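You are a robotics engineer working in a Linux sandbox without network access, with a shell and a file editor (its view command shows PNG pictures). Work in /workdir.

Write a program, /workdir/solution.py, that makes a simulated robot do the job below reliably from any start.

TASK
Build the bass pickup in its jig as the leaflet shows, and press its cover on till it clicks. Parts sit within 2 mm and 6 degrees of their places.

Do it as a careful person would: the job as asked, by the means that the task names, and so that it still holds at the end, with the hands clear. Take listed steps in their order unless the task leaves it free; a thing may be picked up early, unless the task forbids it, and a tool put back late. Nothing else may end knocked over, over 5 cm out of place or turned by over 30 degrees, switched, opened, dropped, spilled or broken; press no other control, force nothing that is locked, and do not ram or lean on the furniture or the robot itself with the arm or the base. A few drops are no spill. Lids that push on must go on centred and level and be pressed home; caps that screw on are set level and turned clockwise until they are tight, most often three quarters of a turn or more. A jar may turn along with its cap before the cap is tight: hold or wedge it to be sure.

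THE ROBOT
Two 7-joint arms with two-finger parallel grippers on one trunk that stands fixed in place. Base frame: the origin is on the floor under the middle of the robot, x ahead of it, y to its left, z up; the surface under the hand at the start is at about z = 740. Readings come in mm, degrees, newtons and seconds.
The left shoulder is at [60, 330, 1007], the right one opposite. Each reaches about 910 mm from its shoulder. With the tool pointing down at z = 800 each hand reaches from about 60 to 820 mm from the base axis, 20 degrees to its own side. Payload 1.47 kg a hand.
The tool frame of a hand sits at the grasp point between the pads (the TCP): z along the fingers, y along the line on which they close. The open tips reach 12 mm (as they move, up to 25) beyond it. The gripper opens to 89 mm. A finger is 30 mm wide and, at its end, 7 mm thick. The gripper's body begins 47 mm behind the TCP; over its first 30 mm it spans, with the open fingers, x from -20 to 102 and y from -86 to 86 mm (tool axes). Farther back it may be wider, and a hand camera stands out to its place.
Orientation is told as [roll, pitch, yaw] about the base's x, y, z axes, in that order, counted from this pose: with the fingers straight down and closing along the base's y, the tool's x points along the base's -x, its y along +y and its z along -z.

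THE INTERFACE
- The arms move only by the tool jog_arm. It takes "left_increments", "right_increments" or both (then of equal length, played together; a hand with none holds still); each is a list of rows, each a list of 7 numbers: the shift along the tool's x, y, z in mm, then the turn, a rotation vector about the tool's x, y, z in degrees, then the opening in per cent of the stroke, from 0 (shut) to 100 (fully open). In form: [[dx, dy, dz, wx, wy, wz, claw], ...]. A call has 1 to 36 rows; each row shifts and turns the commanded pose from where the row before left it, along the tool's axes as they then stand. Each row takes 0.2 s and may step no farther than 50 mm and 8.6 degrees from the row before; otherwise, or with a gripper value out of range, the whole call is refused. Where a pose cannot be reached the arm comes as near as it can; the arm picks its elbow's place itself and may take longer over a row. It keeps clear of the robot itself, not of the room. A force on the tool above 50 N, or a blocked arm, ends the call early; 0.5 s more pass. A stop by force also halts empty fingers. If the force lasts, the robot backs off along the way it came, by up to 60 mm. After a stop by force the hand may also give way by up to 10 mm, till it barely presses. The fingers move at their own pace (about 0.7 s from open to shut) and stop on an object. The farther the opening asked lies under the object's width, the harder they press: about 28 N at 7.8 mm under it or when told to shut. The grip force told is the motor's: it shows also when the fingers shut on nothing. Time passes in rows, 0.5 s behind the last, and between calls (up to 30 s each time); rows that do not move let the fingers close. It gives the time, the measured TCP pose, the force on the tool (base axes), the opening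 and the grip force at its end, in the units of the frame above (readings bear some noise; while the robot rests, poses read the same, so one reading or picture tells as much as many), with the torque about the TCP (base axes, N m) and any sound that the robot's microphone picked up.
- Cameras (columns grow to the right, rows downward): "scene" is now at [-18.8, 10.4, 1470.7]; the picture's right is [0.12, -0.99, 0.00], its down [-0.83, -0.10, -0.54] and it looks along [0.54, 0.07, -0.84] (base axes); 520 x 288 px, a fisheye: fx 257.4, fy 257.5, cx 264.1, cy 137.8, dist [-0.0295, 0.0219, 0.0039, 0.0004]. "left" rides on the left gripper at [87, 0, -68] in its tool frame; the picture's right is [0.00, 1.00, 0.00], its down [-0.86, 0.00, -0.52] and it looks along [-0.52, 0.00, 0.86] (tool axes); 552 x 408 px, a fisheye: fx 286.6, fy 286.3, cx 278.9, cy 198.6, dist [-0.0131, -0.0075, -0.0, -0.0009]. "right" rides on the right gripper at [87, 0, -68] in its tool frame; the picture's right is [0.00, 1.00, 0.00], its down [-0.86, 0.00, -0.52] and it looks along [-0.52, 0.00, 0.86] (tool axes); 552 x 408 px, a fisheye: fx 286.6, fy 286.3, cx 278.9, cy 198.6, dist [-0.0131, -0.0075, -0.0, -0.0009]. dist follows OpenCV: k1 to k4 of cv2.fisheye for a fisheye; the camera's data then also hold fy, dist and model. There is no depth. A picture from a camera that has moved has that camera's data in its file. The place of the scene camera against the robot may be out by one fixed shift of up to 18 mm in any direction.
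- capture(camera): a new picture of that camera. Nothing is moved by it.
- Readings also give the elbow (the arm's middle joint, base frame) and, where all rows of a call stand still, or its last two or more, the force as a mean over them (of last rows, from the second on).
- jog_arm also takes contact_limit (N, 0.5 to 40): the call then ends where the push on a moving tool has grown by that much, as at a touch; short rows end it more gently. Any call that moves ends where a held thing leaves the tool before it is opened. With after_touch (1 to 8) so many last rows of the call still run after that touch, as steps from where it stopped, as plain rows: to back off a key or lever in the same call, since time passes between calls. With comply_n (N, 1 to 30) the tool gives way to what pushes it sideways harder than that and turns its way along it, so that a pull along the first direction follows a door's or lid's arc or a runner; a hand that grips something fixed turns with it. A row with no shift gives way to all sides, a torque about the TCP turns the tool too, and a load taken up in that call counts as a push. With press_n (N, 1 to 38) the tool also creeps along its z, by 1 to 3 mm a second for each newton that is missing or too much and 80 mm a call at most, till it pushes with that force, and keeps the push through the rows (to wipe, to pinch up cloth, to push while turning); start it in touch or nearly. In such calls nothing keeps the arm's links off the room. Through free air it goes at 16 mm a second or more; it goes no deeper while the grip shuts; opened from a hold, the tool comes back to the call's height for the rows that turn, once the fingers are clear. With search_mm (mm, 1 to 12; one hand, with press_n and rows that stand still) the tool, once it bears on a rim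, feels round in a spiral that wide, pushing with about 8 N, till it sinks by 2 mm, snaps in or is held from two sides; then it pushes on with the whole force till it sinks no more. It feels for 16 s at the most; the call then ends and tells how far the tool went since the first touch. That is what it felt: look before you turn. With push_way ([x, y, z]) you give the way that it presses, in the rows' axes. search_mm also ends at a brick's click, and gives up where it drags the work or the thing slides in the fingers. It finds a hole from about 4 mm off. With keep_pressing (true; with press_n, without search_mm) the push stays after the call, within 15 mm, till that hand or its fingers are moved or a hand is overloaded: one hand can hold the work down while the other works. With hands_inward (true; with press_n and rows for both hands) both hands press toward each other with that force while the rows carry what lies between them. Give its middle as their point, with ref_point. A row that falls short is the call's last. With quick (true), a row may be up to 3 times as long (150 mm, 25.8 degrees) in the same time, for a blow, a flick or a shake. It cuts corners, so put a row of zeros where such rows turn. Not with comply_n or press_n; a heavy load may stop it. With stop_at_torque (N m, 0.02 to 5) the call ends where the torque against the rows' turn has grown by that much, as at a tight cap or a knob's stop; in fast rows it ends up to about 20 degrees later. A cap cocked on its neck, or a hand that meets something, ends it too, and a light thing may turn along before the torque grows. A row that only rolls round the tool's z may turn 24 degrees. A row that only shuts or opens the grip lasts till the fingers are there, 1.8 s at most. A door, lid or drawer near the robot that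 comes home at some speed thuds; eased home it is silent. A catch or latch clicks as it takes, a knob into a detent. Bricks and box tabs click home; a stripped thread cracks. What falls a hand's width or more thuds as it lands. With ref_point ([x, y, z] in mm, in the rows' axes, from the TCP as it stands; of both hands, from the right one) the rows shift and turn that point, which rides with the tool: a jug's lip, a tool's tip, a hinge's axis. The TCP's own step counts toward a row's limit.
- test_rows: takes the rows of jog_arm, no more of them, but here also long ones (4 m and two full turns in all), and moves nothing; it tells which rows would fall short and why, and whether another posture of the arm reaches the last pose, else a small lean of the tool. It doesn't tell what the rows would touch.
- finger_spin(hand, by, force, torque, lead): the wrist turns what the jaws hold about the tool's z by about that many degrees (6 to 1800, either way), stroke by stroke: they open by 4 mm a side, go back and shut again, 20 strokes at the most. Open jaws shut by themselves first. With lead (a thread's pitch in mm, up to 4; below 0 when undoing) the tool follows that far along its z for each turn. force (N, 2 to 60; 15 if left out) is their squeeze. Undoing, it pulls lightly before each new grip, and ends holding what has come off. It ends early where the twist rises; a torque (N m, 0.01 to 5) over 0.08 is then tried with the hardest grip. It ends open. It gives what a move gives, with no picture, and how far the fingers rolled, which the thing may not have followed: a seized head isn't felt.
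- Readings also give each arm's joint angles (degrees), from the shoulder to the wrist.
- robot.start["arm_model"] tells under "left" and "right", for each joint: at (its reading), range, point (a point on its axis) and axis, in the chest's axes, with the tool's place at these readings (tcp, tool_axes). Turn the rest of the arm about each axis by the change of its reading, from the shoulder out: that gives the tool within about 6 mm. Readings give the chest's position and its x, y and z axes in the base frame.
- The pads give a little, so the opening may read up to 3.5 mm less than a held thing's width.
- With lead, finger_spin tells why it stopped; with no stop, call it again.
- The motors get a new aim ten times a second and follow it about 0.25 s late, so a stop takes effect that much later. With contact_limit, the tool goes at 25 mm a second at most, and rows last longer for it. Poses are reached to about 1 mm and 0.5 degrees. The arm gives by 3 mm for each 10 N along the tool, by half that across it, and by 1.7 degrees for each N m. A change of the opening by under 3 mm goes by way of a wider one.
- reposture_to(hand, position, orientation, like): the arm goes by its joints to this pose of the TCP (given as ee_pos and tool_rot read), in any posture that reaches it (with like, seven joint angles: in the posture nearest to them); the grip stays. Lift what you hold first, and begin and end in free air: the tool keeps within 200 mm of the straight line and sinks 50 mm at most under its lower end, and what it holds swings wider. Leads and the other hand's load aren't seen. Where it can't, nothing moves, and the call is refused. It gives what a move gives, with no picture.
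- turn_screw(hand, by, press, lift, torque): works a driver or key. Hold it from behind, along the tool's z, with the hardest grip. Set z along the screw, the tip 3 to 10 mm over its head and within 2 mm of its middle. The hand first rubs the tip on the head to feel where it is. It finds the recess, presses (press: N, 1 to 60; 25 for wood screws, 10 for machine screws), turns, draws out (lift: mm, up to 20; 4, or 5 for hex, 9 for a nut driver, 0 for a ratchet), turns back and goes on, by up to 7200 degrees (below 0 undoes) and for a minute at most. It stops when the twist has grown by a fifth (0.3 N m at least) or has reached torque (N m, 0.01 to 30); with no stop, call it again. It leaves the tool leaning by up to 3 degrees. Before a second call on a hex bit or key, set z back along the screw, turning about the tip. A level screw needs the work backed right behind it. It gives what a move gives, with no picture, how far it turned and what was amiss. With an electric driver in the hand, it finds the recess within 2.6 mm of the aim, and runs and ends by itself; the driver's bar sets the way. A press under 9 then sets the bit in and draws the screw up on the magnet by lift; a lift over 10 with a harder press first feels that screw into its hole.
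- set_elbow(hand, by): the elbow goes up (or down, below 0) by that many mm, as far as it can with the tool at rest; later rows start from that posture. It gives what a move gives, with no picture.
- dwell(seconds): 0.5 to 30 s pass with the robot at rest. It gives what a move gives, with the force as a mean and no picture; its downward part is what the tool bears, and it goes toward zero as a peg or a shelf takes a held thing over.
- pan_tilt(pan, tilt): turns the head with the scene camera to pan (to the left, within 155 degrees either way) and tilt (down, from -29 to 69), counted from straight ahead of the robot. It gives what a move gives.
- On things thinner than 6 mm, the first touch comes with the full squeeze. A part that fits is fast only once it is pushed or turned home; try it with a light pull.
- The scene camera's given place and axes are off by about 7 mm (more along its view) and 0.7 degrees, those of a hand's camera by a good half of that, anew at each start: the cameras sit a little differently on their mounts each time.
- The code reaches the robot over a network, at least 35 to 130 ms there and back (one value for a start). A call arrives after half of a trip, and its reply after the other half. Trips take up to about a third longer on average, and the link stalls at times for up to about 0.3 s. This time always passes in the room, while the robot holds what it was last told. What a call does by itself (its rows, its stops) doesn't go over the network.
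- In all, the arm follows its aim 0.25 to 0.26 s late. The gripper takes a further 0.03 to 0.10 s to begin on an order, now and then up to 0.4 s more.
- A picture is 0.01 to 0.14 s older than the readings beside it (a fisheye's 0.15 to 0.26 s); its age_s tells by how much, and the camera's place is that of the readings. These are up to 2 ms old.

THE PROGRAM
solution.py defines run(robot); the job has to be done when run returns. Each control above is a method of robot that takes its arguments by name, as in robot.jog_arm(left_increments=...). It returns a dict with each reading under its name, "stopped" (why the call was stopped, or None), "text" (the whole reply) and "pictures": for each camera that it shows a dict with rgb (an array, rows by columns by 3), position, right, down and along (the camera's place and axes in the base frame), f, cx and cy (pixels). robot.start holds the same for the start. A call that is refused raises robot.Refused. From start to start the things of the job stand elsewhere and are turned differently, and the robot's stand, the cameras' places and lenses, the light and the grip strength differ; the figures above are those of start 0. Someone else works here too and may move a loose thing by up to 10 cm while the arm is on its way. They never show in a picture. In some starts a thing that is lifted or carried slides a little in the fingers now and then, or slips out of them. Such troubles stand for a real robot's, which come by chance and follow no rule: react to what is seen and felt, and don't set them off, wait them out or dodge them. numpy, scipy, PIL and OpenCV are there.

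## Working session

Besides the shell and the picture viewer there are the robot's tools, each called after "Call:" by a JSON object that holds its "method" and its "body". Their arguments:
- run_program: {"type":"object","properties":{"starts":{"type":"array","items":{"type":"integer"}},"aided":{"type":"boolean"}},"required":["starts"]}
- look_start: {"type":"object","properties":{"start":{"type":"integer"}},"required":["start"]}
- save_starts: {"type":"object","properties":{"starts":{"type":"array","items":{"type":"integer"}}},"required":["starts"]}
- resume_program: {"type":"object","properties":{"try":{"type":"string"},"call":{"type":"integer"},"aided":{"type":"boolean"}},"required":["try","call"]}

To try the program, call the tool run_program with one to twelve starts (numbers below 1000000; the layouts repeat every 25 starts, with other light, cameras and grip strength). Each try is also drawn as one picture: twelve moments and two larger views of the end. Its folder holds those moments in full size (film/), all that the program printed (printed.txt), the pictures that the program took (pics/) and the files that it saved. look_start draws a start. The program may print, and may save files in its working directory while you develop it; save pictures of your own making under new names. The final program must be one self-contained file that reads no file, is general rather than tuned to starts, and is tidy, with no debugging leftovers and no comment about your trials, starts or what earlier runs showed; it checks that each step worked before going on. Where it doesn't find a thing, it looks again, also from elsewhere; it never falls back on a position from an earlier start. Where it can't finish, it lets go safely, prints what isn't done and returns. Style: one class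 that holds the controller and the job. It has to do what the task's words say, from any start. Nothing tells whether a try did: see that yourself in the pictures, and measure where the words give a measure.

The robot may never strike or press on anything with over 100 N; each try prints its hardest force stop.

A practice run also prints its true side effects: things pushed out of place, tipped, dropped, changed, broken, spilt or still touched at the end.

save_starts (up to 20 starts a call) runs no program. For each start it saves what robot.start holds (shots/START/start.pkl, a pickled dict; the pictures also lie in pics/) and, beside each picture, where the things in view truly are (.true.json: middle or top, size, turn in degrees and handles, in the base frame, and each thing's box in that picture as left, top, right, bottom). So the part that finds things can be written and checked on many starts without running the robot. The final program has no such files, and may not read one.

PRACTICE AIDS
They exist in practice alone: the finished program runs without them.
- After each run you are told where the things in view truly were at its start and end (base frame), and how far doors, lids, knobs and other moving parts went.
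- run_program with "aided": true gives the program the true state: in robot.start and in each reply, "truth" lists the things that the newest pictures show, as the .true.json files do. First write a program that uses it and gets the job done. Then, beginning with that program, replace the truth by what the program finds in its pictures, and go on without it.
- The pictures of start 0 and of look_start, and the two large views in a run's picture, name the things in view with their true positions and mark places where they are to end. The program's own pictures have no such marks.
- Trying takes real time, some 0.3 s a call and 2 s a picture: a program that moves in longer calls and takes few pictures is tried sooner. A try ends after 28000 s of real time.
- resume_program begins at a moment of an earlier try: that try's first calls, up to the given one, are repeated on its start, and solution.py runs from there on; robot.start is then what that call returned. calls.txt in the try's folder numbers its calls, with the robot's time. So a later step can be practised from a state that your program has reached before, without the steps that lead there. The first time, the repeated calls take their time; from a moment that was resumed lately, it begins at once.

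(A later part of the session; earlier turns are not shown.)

Call:
{"method": "run_program", "body": {"starts": [175,176,177,178,179,180,181,182,183,184,185,186]}}

```text
start 175: the program ran to its end; ended at 707 s after 505 calls; force stops 0; side effects: none; picture: runs/040_start175/film.png
truly, at the start (base frame, mm): pickup baseplate middle [588.0, 238.0, 750.0], turned -102.0 degrees; ferrite bar middle [541.0, 103.0, 757.0], turned -97.0 degrees; wound coil middle [603.0, 36.0, 746.0], turned -95.0 degrees; wound coil middle [699.0, 322.0, 746.0], turned 147.0 degrees; pole piece middle [491.0, 215.0, 752.0], turned 129.0 degrees; pole piece middle [683.0, 192.0, 752.0], turned 156.0 degrees; pole piece middle [575.0, -75.0, 752.0], turned 37.0 degrees; pole piece middle [759.0, 115.0, 752.0], turned -86.0 degrees; pole piece middle [503.0, -90.0, 752.0], turned 81.0 degrees; pole piece middle [671.0, 261.0, 752.0], turned 5.0 degrees; pole piece middle [558.0, -3.0, 752.0], turned 38.0 degrees; pole piece middle [592.0, 159.0, 752.0], turned 63.0 degrees; pickup cover middle [531.0, -176.0, 750.0], turned 173.0 degrees; pole holder middle [685.0, -130.0, 747.0], turned -90.0 degrees; magnet rest middle [541.0, 103.0, 747.0], turned -97.0 degrees
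truly, at the end (base frame, mm): wound coil middle [687.0, 60.0, 773.0], turned 90.0 degrees; pole piece middle [687.0, 89.0, 773.0], turned 128.0 degrees; pole piece middle [664.0, 51.0, 773.0], turned 146.0 degrees; pole piece middle [687.0, 32.0, 773.0], turned 48.0 degrees; pole piece middle [663.0, 32.0, 773.0], turned -106.0 degrees; pole piece middle [687.0, 70.0, 773.0], turned 103.0 degrees; pole piece middle [664.0, 70.0, 773.0], turned -13.0 degrees; pole piece middle [687.0, 51.0, 773.0], turned 32.0 degrees; pole piece middle [664.0, 89.0, 773.0], turned 59.0 degrees; pickup cover middle [675.0, 60.0, 773.0], turned 90.0 degrees; magnet rest middle [541.0, 103.0, 747.0], turned -97.0 degrees
The pickup is built and its cover has clicked.

start 176: the program ran to its end; ended at 647 s after 461 calls; force stops 0; side effects: none; picture: runs/040_start176/film.png
truly, at the start (base frame, mm): pickup baseplate middle [536.0, 199.0, 750.0], turned -108.0 degrees; ferrite bar middle [515.0, -15.0, 757.0], turned -90.0 degrees; wound coil middle [599.0, 104.0, 746.0], turned 18.0 degrees; wound coil middle [702.0, 105.0, 746.0], turned -91.0 degrees; pole piece middle [691.0, -394.0, 752.0], turned -159.0 degrees; pole piece middle [726.0, -375.0, 752.0], turned -150.0 degrees; pole piece middle [766.0, -276.0, 752.0], turned 74.0 degrees; pole piece middle [606.0, -268.0, 752.0], turned -78.0 degrees; pole piece middle [600.0, 43.0, 752.0], turned 117.0 degrees; pole piece middle [766.0, -186.0, 752.0], turned -128.0 degrees; pole piece middle [747.0, -72.0, 752.0], turned -82.0 degrees; pole piece middle [505.0, -360.0, 752.0], turned -45.0 degrees; pickup cover middle [515.0, -147.0, 750.0], turned -14.0 degrees; magnet rest middle [515.0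, -15.0, 747.0], turned -90.0 degrees; pole holder middle [685.0, -230.0, 747.0], turned -90.0 degrees
truly, at the end (base frame, mm): pickup baseplate middle [675.0, -39.0, 769.0], turned -90.0 degrees; ferrite bar middle [676.0, -39.0, 764.0], turned -90.0 degrees; wound coil middle [687.0, -39.0, 773.0], turned 89.0 degrees; wound coil middle [664.0, -39.0, 773.0], turned -90.0 degrees; pole piece middle [687.0, -30.0, 773.0], turned 146.0 degrees; pole piece middle [664.0, -48.0, 773.0], turned -126.0 degrees; pole piece middle [663.0, -30.0, 773.0], turned -59.0 degrees; pickup cover middle [675.0, -39.0, 773.0], turned 90.0 degrees; pole holder middle [685.0, -230.0, 747.0], turned -90.0 degrees
The pickup is built and its cover has clicked.

start 177: the program ran to its end; ended at 800 s after 532 calls; force stops 0; side effects: none; picture: runs/040_start177/film.png
truly, at the start (base frame, mm): pickup baseplate middle [446.0, 225.0, 751.0], turned -139.0 degrees; ferrite bar middle [459.0, 71.0, 757.0], turned -105.0 degrees; wound coil middle [621.0, 312.0, 746.0], turned 33.0 degrees; wound coil middle [636.0, 205.0, 746.0], turned 55.0 degrees; pole piece middle [509.0, -151.0, 752.0], turned -92.0 degrees; pole piece middle [421.0, -22.0, 752.0], turned 12.0 degrees; pole piece middle [642.0, -77.0, 752.0], turned 169.0 degrees; pole piece middle [675.0, 88.0, 752.0], turned 153.0 degrees; pole piece middle [366.0, 147.0, 752.0], turned -79.0 degrees; pole piece middle [749.0, -172.0, 752.0], turned -42.0 degrees; pole piece middle [457.0, -48.0, 752.0], turned 25.0 degrees; pole piece middle [616.0, -239.0, 752.0], turned 37.0 degrees; pickup cover middle [416.0, -166.0, 750.0], turned -46.0 degrees; pole holder middle [585.0, -130.0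, 747.0], turned -90.0 degrees; magnet rest middle [459.0, 71.0, 747.0], turned -105.0 degrees; tuning machine middle [655.0, -574.0, 758.0], turned -90.0 degrees
truly, at the end (base frame, mm): pickup baseplate middle [575.0, 61.0, 769.0], turned 90.0 degrees; wound coil middle [586.0, 61.0, 773.0], turned -90.0 degrees; wound coil middle [563.0, 60.0, 773.0], turned -90.0 degrees; pole piece middle [586.0, 32.0, 773.0], turned -84.0 degrees; pole piece middle [586.0, 70.0, 773.0], turned 26.0 degrees; pole piece middle [564.0, 70.0, 773.0], turned 124.0 degrees; pole piece middle [564.0, 51.0, 773.0], turned -132.0 degrees; pole piece middle [586.0, 89.0, 773.0], turned -90.0 degrees; pole piece middle [586.0, 51.0, 773.0], turned 46.0 degrees; pole piece middle [563.0, 89.0, 773.0], turned 66.0 degrees; pickup cover middle [575.0, 61.0, 773.0], turned 90.0 degrees; tuning machine middle [655.0, -574.0, 758.0], turned -90.0 degrees; tuning machine middle [656.0, -636.0, 758.0], turned -90.0 degrees; pole holder middle [585.0, -130.0, 747.0], turned -90.0 degrees; magnet rest middle [459.0, 71.0, 747.0], turned -105.0 degrees
Setback: the coil slipped out of the fingers
The pickup is built and its cover has clicked.

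start 178: the program ran to its end; ended at 678 s after 464 calls; force stops 0; side effects: none; picture: runs/040_start178/film.png
truly, at the start (base frame, mm): pickup baseplate middle [518.0, 202.0, 750.0], turned 65.0 degrees; ferrite bar middle [441.0, 34.0, 757.0], turned -95.0 degrees; wound coil middle [661.0, 234.0, 746.0], turned 36.0 degrees; wound coil middle [651.0, 141.0, 746.0], turned 168.0 degrees; pole piece middle [506.0, 6.0, 752.0], turned 168.0 degrees; pole piece middle [474.0, -198.0, 752.0], turned 3.0 degrees; pole piece middle [582.0, -362.0, 752.0], turned -102.0 degrees; pole piece middle [697.0, -75.0, 752.0], turned -63.0 degrees; pole piece middle [569.0, -188.0, 752.0], turned -179.0 degrees; pole piece middle [543.0, 122.0, 752.0], turned 62.0 degrees; pole piece middle [524.0, -185.0, 752.0], turned -74.0 degrees; pickup cover middle [502.0, -103.0, 750.0], turned -126.0 degrees; magnet rest middle [441.0, 34.0, 747.0], turned -95.0 degrees; pole holder middle [635.0, -180.0, 747.0], turned -90.0 degrees
truly, at the end (base frame, mm): pickup baseplate middle [625.0, 11.0, 769.0], turned -90.0 degrees; wound coil middle [614.0, 11.0, 773.0], turned -90.0 degrees; wound coil middle [637.0, 10.0, 773.0], turned 90.0 degrees; pole piece middle [637.0, 20.0, 773.0], turned 162.0 degrees; pole piece middle [637.0, 39.0, 773.0], turned 24.0 degrees; pole piece middle [614.0, 20.0, 773.0], turned -72.0 degrees; pole piece middle [614.0, -18.0, 773.0], turned -21.0 degrees; pole piece middle [614.0, 39.0, 773.0], turned -159.0 degrees; pole piece middle [637.0, -18.0, 773.0], turned 67.0 degrees; pole piece middle [637.0, 1.0, 773.0], turned -67.0 degrees; pole piece middle [614.0, 1.0, 773.0], turned -61.0 degrees; pickup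 cover middle [625.0, 11.0, 773.0], turned -90.0 degrees; pole holder middle [635.0, -180.0, 747.0], turned -90.0 degrees
The pickup is built and its cover has clicked.

start 179: the program ran to its end; ended at 796 s after 552 calls; force stops 0; side effects: none; picture: runs/040_start179/film.png
truly, at the start (base frame, mm): pickup baseplate middle [508.0, 157.0, 751.0], turned -170.0 degrees; ferrite bar middle [517.0, -23.0, 757.0], turned -96.0 degrees; wound coil middle [617.0, 221.0, 746.0], turned 131.0 degrees; wound coil middle [740.0, 186.0, 746.0], turned -146.0 degrees; pole piece middle [587.0, 18.0, 752.0], turned 63.0 degrees; pole piece middle [592.0, 111.0, 752.0], turned -75.0 degrees; pole piece middle [602.0, -303.0, 752.0], turned -123.0 degrees; pole piece middle [632.0, -303.0, 752.0], turned 95.0 degrees; pole piece middle [496.0, 67.0, 752.0], turned 124.0 degrees; pole piece middle [582.0, -264.0, 752.0], turned 27.0 degrees; pole piece middle [521.0, -222.0, 752.0], turned -114.0 degrees; pole piece middle [451.0, -79.0, 752.0], turned 68.0 degrees; pickup cover middle [570.0, -142.0, 750.0], turned -143.0 degrees; magnet rest middle [517.0, -23.0, 747.0], turned -96.0 degrees; pole holder middle [685.0, -180.0, 747.0], turned -90.0 degrees
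truly, at the end (base frame, mm): pickup baseplate middle [675.0, 10.0, 769.0], turned 90.0 degrees; wound coil middle [686.0, 10.0, 773.0], turned 90.0 degrees; wound coil middle [664.0, 10.0, 773.0], turned 90.0 degrees; pole piece middle [664.0, 38.0, 773.0], turned 69.0 degrees; pole piece middle [664.0, 19.0, 773.0], turned -86.0 degrees; pole piece middle [687.0, 19.0, 773.0], turned 113.0 degrees; pole piece middle [687.0, -19.0, 773.0], turned 67.0 degrees; pole piece middle [687.0, 0.0, 773.0], turned -104.0 degrees; pole piece middle [686.0, 38.0, 773.0], turned 79.0 degrees; pickup cover middle [675.0, 10.0, 773.0], turned -90.0 degrees
Setback: the coil slipped out of the fingers
The pickup is built and its cover has clicked.

start 180: the program ran to its end; ended at 883 s after 590 calls; force stops 0; side effects: none; picture: runs/040_start180/film.png
truly, at the start (base frame, mm): pickup baseplate middle [461.0, 280.0, 750.0], turned 66.0 degrees; ferrite bar middle [464.0, 36.0, 757.0], turned -89.0 degrees; wound coil middle [546.0, 7.0, 746.0], turned 101.0 degrees; wound coil middle [515.0, 171.0, 746.0], turned 153.0 degrees; pole piece middle [551.0, -90.0, 752.0], turned 75.0 degrees; pole piece middle [444.0, -73.0, 752.0], turned -171.0 degrees; pole piece middle [531.0, -118.0, 752.0], turned -20.0 degrees; pole piece middle [615.0, -241.0, 752.0], turned -62.0 degrees; pole piece middle [505.0, 115.0, 752.0], turned 55.0 degrees; pole piece middle [742.0, -193.0, 752.0], turned 35.0 degrees; pole piece middle [706.0, -99.0, 752.0], turned 30.0 degrees; pole piece middle [670.0, -227.0, 752.0], turned 21.0 degrees; pickup cover middle [542.0, -229.0, 750.0], turned -93.0 degrees; magnet rest middle [464.0, 36.0, 747.0], turned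 -89.0 degrees; pole holder middle [635.0, -130.0, 747.0], turned -90.0 degrees
truly, at the end (base frame, mm): pickup baseplate middle [625.0, 60.0, 769.0], turned -90.0 degrees; wound coil middle [614.0, 60.0, 773.0], turned 90.0 degrees; wound coil middle [636.0, 60.0, 773.0], turned -90.0 degrees; pole piece middle [637.0, 31.0, 773.0], turned 98.0 degrees; pole piece middle [636.0, 88.0, 773.0], turned -153.0 degrees; pole piece middle [636.0, 50.0, 773.0], turned 2.0 degrees; pole piece middle [613.0, 89.0, 773.0], turned -48.0 degrees; pole piece middle [636.0, 69.0, 773.0], turned 47.0 degrees; pole piece middle [614.0, 50.0, 773.0], turned 67.0 degrees; pole piece middle [613.0, 69.0, 773.0], turned 45.0 degrees; pickup cover middle [625.0, 60.0, 773.0], turned -90.0 degrees; tuning machine middle [705.0, -574.0, 758.0], turned -90.0 degrees
Setback: the baseplate slipped out of the fingers
The pickup is built and its cover has clicked.

start 181: the program ran to its end; ended at 768 s after 550 calls; force stops 0; side effects: none; picture: runs/040_start181/film.png
truly, at the start (base frame, mm): pickup baseplate middle [615.0, 140.0, 751.0], turned -7.0 degrees; ferrite bar middle [508.0, 78.0, 757.0], turned -109.0 degrees; wound coil middle [433.0, -33.0, 746.0], turned 90.0 degrees; wound coil middle [478.0, 182.0, 746.0], turned -157.0 degrees; pole piece middle [732.0, -7.0, 752.0], turned -39.0 degrees; pole piece middle [728.0, -163.0, 752.0], turned -136.0 degrees; pole piece middle [741.0, -55.0, 752.0], turned -85.0 degrees; pole piece middle [541.0, -60.0, 752.0], turned -109.0 degrees; pole piece middle [733.0, 31.0, 752.0], turned -101.0 degrees; pole piece middle [738.0, -117.0, 752.0], turned -11.0 degrees; pole piece middle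 [740.0, -316.0, 752.0], turned -132.0 degrees; pickup cover middle [520.0, -129.0, 750.0], turned -158.0 degrees; magnet rest middle [508.0, 78.0, 747.0], turned -109.0 degrees; pole holder middle [635.0, -180.0, 747.0], turned -90.0 degrees
truly, at the end (base frame, mm): pole piece middle [637.0, 1.0, 773.0], turned -12.0 degrees; pole piece middle [637.0, 20.0, 773.0], turned -101.0 degrees; pole piece middle [614.0, 1.0, 773.0], turned -56.0 degrees; pole piece middle [637.0, 39.0, 773.0], turned -150.0 degrees; pole piece middle [637.0, -18.0, 773.0], turned -81.0 degrees; pole piece middle [614.0, 39.0, 773.0], turned 11.0 degrees; pole piece middle [614.0, -18.0, 773.0], turned -1.0 degrees; pole piece middle [614.0, 20.0, 773.0], turned -5.0 degrees; pickup cover middle [625.0, 10.0, 773.0], turned 90.0 degrees; pole holder middle [635.0, -180.0, 747.0], turned -90.0 degrees; magnet rest middle [507.0, 78.0, 747.0], turned -109.0 degrees
The pickup is built and its cover has clicked.

start 182: the program ran to its end; ended at 1114 s after 691 calls; force stops 0; side effects: none; picture: runs/040_start182/film.png
truly, at the start (base frame, mm): pickup baseplate middle [421.0, 377.0, 750.0], turned 120.0 degrees; ferrite bar middle [471.0, 85.0, 757.0], turned -83.0 degrees; wound coil middle [536.0, 277.0, 746.0], turned 161.0 degrees; wound coil middle [455.0, 222.0, 746.0], turned 100.0 degrees; pole piece middle [469.0, -29.0, 752.0], turned 4.0 degrees; pole piece middle [547.0, 23.0, 752.0], turned -122.0 degrees; pole piece middle [662.0, -146.0, 752.0], turned -28.0 degrees; pole piece middle [641.0, -230.0, 752.0], turned 33.0 degrees; pole piece middle [624.0, 95.0, 752.0], turned -132.0 degrees; pole piece middle [502.0, -120.0, 752.0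], turned 23.0 degrees; pole piece middle [399.0, 36.0, 752.0], turned -151.0 degrees; pole piece middle [661.0, -38.0, 752.0], turned -101.0 degrees; pickup cover middle [428.0, -178.0, 750.0], turned 84.0 degrees; leaflet middle [802.0, 101.0, 873.0], turned -94.0 degrees; magnet rest middle [471.0, 85.0, 747.0], turned -83.0 degrees; pole holder middle [585.0, -80.0, 747.0], turned -90.0 degrees
truly, at the end (base frame, mm): pickup baseplate middle [575.0, 110.0, 769.0], turned 90.0 degrees; wound coil middle [564.0, 110.0, 773.0], turned 90.0 degrees; wound coil middle [587.0, 110.0, 773.0], turned 90.0 degrees; pole piece middle [587.0, 120.0, 773.0], turned 40.0 degrees; pole piece middle [587.0, 82.0, 773.0], turned -62.0 degrees; pole piece middle [564.0, 101.0, 773.0], turned 125.0 degrees; pole piece middle [564.0, 139.0, 773.0], turned 79.0 degrees; pole piece middle [564.0, 82.0, 773.0], turned -125.0 degrees; pole piece middle [587.0, 101.0, 773.0], turned 39.0 degrees; pole piece middle [587.0, 139.0, 773.0], turned -118.0 degrees; pole piece middle [564.0, 120.0, 773.0], turned -57.0 degrees; pickup cover middle [575.0, 110.0, 773.0], turned 90.0 degrees; tuning machine middle [655.0, -524.0, 758.0], turned -90.0 degrees; tuning machine middle [655.0, -586.0, 758.0], turned -90.0 degrees; magnet rest middle [470.0, 85.0, 747.0], turned -83.0 degrees; tuning machine middle [737.0, -524.0, 758.0], turned -90.0 degrees
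The pickup is built and its cover has clicked.

start 183: the program ran to its end; ended at 727 s after 503 calls; force stops 0; side effects: none; picture: runs/040_start183/film.png
truly, at the start (base frame, mm): pickup baseplate middle [554.0, 264.0, 750.0], turned -83.0 degrees; ferrite bar middle [535.0, -11.0, 757.0], turned -63.0 degrees; wound coil middle [649.0, 157.0, 746.0], turned 67.0 degrees; wound coil middle [501.0, 129.0, 746.0], turned -83.0 degrees; pole piece middle [548.0, -309.0, 752.0], turned -95.0 degrees; pole piece middle [607.0, -107.0, 752.0], turned 53.0 degrees; pole piece middle [464.0, -25.0, 752.0], turned 9.0 degrees; pole piece middle [562.0, 63.0, 752.0], turned 9.0 degrees; pole piece middle [753.0, -119.0, 752.0], turned 107.0 degrees; pole piece middle [763.0, 129.0, 752.0], turned 9.0 degrees; pole piece middle [556.0, 105.0, 752.0], turned 79.0 degrees; pole piece middle [669.0, -329.0, 752.0], turned -74.0 degrees; pickup cover middle [519.0, -158.0, 750.0], turned -92.0 degrees; pole holder middle [685.0, -180.0, 747.0], turned -90.0 degrees; magnet rest middle [535.0, -11.0, 747.0], turned -63.0 degrees; leaflet middle [921.0, -81.0, 873.0], turned -87.0 degrees
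truly, at the end (base frame, mm): pole piece middle [686.0, 20.0, 773.0], turned -77.0 degrees; pole piece middle [663.0, 39.0, 773.0], turned 72.0 degrees; pole piece middle [686.0, 39.0, 773.0], turned 25.0 degrees; pole piece middle [686.0, -18.0, 773.0], turned -5.0 degrees; pole piece middle [663.0, 1.0, 773.0], turned 126.0 degrees; pole piece middle [663.0, -18.0, 773.0], turned -14.0 degrees; pole piece middle [686.0, 1.0, 773.0], turned 61.0 degrees; pole piece middle [663.0, 20.0, 773.0], turned -53.0 degrees; pickup cover middle [675.0, 11.0, 773.0], turned -90.0 degrees
Setback: the coil is no longer where it was
The pickup is built and its cover has clicked.

start 184: the program ran to its end; ended at 841 s after 556 calls; force stops 0; side effects: none; picture: runs/040_start184/film.png
truly, at the start (base frame, mm): pickup baseplate middle [763.0, 191.0, 751.0], turned 95.0 degrees; ferrite bar middle [541.0, 116.0, 757.0], turned -88.0 degrees; wound coil middle [552.0, 224.0, 746.0], turned -63.0 degrees; wound coil middle [678.0, 325.0, 746.0], turned 13.0 degrees; pole piece middle [616.0, -40.0, 752.0], turned -25.0 degrees; pole piece middle [698.0, -210.0, 752.0], turned 152.0 degrees; pole piece middle [577.0, -125.0, 752.0], turned -109.0 degrees; pole piece middle [476.0, 66.0, 752.0], turned -150.0 degrees; pole piece middle [527.0, -106.0, 752.0], turned -122.0 degrees; pole piece middle [595.0, 97.0, 752.0], turned -7.0 degrees; pole piece middle [613.0, 62.0, 752.0], turned -104.0 degrees; pickup cover middle [518.0, -13.0, 750.0], turned 110.0 degrees; pole holder middle [685.0, -80.0, 747.0], turned -90.0 degrees; magnet rest middle [541.0, 116.0, 747.0], turned -88.0 degrees
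truly, at the end (base frame, mm): pole piece middle [664.0, 140.0, 773.0], turned -6.0 degrees; pole piece middle [664.0, 120.0, 773.0], turned 169.0 degrees; pole piece middle [687.0, 101.0, 773.0], turned -72.0 degrees; pole piece middle [687.0, 139.0, 773.0], turned -139.0 degrees; pole piece middle [664.0, 101.0, 773.0], turned 152.0 degrees; pole piece middle [687.0, 121.0, 773.0], turned -93.0 degrees; pole piece middle [687.0, 82.0, 773.0], turned -30.0 degrees; pole piece middle [664.0, 82.0, 773.0], turned -125.0 degrees; pickup cover middle [675.0, 111.0, 773.0], turned 90.0 degrees; magnet rest middle [541.0, 116.0, 747.0], turned -88.0 degrees
Setback: the coil slipped out of the fingers
The pickup is built and its cover has clicked.

start 185: the program ran to its end; ended at 668 s after 459 calls; force stops 0; side effects: none; picture: runs/040_start185/film.png
truly, at the start (base frame, mm): pickup baseplate middle [559.0, 263.0, 751.0], turned 144.0 degrees; ferrite bar middle [531.0, 22.0, 757.0], turned -95.0 degrees; wound coil middle [707.0, 356.0, 746.0], turned -163.0 degrees; wound coil middle [546.0, 144.0, 746.0], turned -174.0 degrees; pole piece middle [464.0, 176.0, 752.0], turned 99.0 degrees; pole piece middle [618.0, -139.0, 752.0], turned -58.0 degrees; pole piece middle [581.0, 24.0, 752.0], turned 171.0 degrees; pole piece middle [612.0, -96.0, 752.0], turned -108.0 degrees; pole piece middle [592.0, -32.0, 752.0], turned -16.0 degrees; pole piece middle [750.0, -27.0, 752.0], turned -65.0 degrees; pole piece middle [503.0, -57.0, 752.0], turned 152.0 degrees; pole piece middle [755.0, 87.0, 752.0], turned -55.0 degrees; pickup cover middle [537.0, -184.0, 750.0], turned 94.0 degrees; magnet rest middle [531.0, 22.0, 747.0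], turned -95.0 degrees
truly, at the end (base frame, mm): pole piece middle [687.0, 89.0, 773.0], turned 100.0 degrees; pole piece middle [664.0, 70.0, 773.0], turned -76.0 degrees; pole piece middle [687.0, 50.0, 773.0], turned 168.0 degrees; pole piece middle [664.0, 89.0, 773.0], turned -70.0 degrees; pole piece middle [687.0, 31.0, 773.0], turned -20.0 degrees; pole piece middle [664.0, 51.0, 773.0], turned -81.0 degrees; pole piece middle [687.0, 70.0, 773.0], turned 174.0 degrees; pole piece middle [664.0, 32.0, 773.0], turned -82.0 degrees; pickup cover middle [675.0, 60.0, 773.0], turned 90.0 degrees
The pickup is built and its cover has clicked.

start 186: the program ran to its end; ended at 716 s after 489 calls; force stops 0; side effects: none; picture: runs/040_start186/film.png
truly, at the start (base frame, mm): pickup baseplate middle [492.0, 27.0, 750.0], turned -95.0 degrees; ferrite bar middle [522.0, -136.0, 757.0], turned -93.0 degrees; wound coil middle [521.0, 174.0, 746.0], turned -112.0 degrees; wound coil middle [710.0, 202.0, 746.0], turned 62.0 degrees; pole piece middle [711.0, -407.0, 752.0], turned -52.0 degrees; pole piece middle [509.0, -54.0, 752.0], turned -111.0 degrees; pole piece middle [541.0, -270.0, 752.0], turned -80.0 degrees; pole piece middle [471.0, -167.0, 752.0], turned 160.0 degrees; pole piece middle [564.0, 85.0, 752.0], turned 124.0 degrees; pole piece middle [645.0, 56.0, 752.0], turned 65.0 degrees; pole piece middle [503.0, -272.0, 752.0], turned 159.0 degrees; pole piece middle [718.0, -4.0, 752.0], turned 100.0 degrees; pickup cover middle [534.0, -370.0, 750.0], turned 175.0 degrees; magnet rest middle [522.0, -136.0, 747.0], turned -93.0 degrees; pole holder middle [635.0, -230.0, 747.0], turned -90.0 degrees
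truly, at the end (base frame, mm): pickup baseplate middle [625.0, -40.0, 769.0], turned -90.0 degrees; wound coil middle [637.0, -40.0, 773.0], turned 90.0 degrees; wound coil middle [614.0, -40.0, 773.0], turned -90.0 degrees; pole piece middle [637.0, -68.0, 773.0], turned -53.0 degrees; pole piece middle [637.0, -11.0, 773.0], turned -175.0 degrees; pole piece middle [614.0, -12.0, 773.0], turned 106.0 degrees; pole piece middle [614.0, -30.0, 773.0], turned -1.0 degrees; pole piece middle [637.0, -30.0, 773.0], turned -169.0 degrees; pole piece middle [613.0, -68.0, 773.0], turned 125.0 degrees; pickup cover middle [625.0, -40.0, 773.0], turned -90.0 degrees; pole holder middle [635.0, -230.0, 747.0], turned -90.0 degrees; magnet rest middle [522.0, -136.0, 747.0], turned -93.0 degrees
The pickup is built and its cover has clicked.
```

View /workdir/runs/040_start182/film.png

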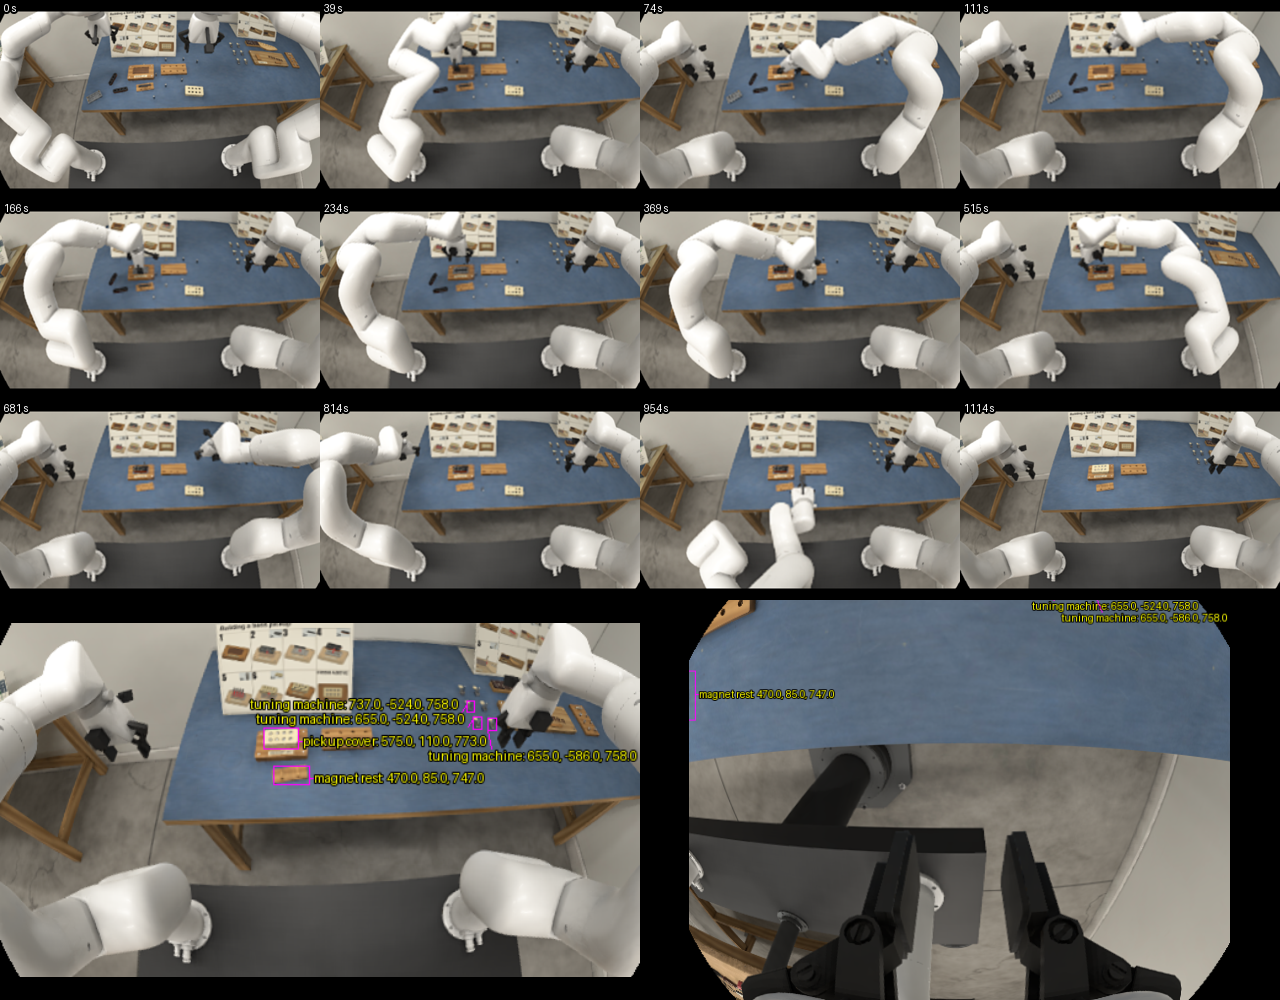

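```bash
cd /workdir; cp solution.py final_v1.py; ls runs/040_start182 runs/040_start182/film; cat runs/040_start182/printed.txt; sed -n 1,12p runs/040_start182/calls.txt | cut -c1-200
```

```text
runs/040_start182:
calls.txt
film
film.png
pics
printed.txt
solution.py

runs/040_start182/film:
00_0s.png
01_39s.png
02_74s.png
03_111s.png
04_166s.png
05_234s.png
06_369s.png
07_515s.png
08_681s.png
09_814s.png
10_954s.png
11_1114s.png
The pickup is built and its cover has clicked.
1 3.5 s reposture_to
2 7.0 s reposture_to
3 10.7 s jog_arm
4 11.8 s dwell
5 11.9 s capture
6 14.0 s jog_arm
7 15.1 s dwell
8 15.2 s capture
9 18.7 s jog_arm
10 20.1 s jog_arm
11 21.3 s dwell
12 21.4 s capture
```

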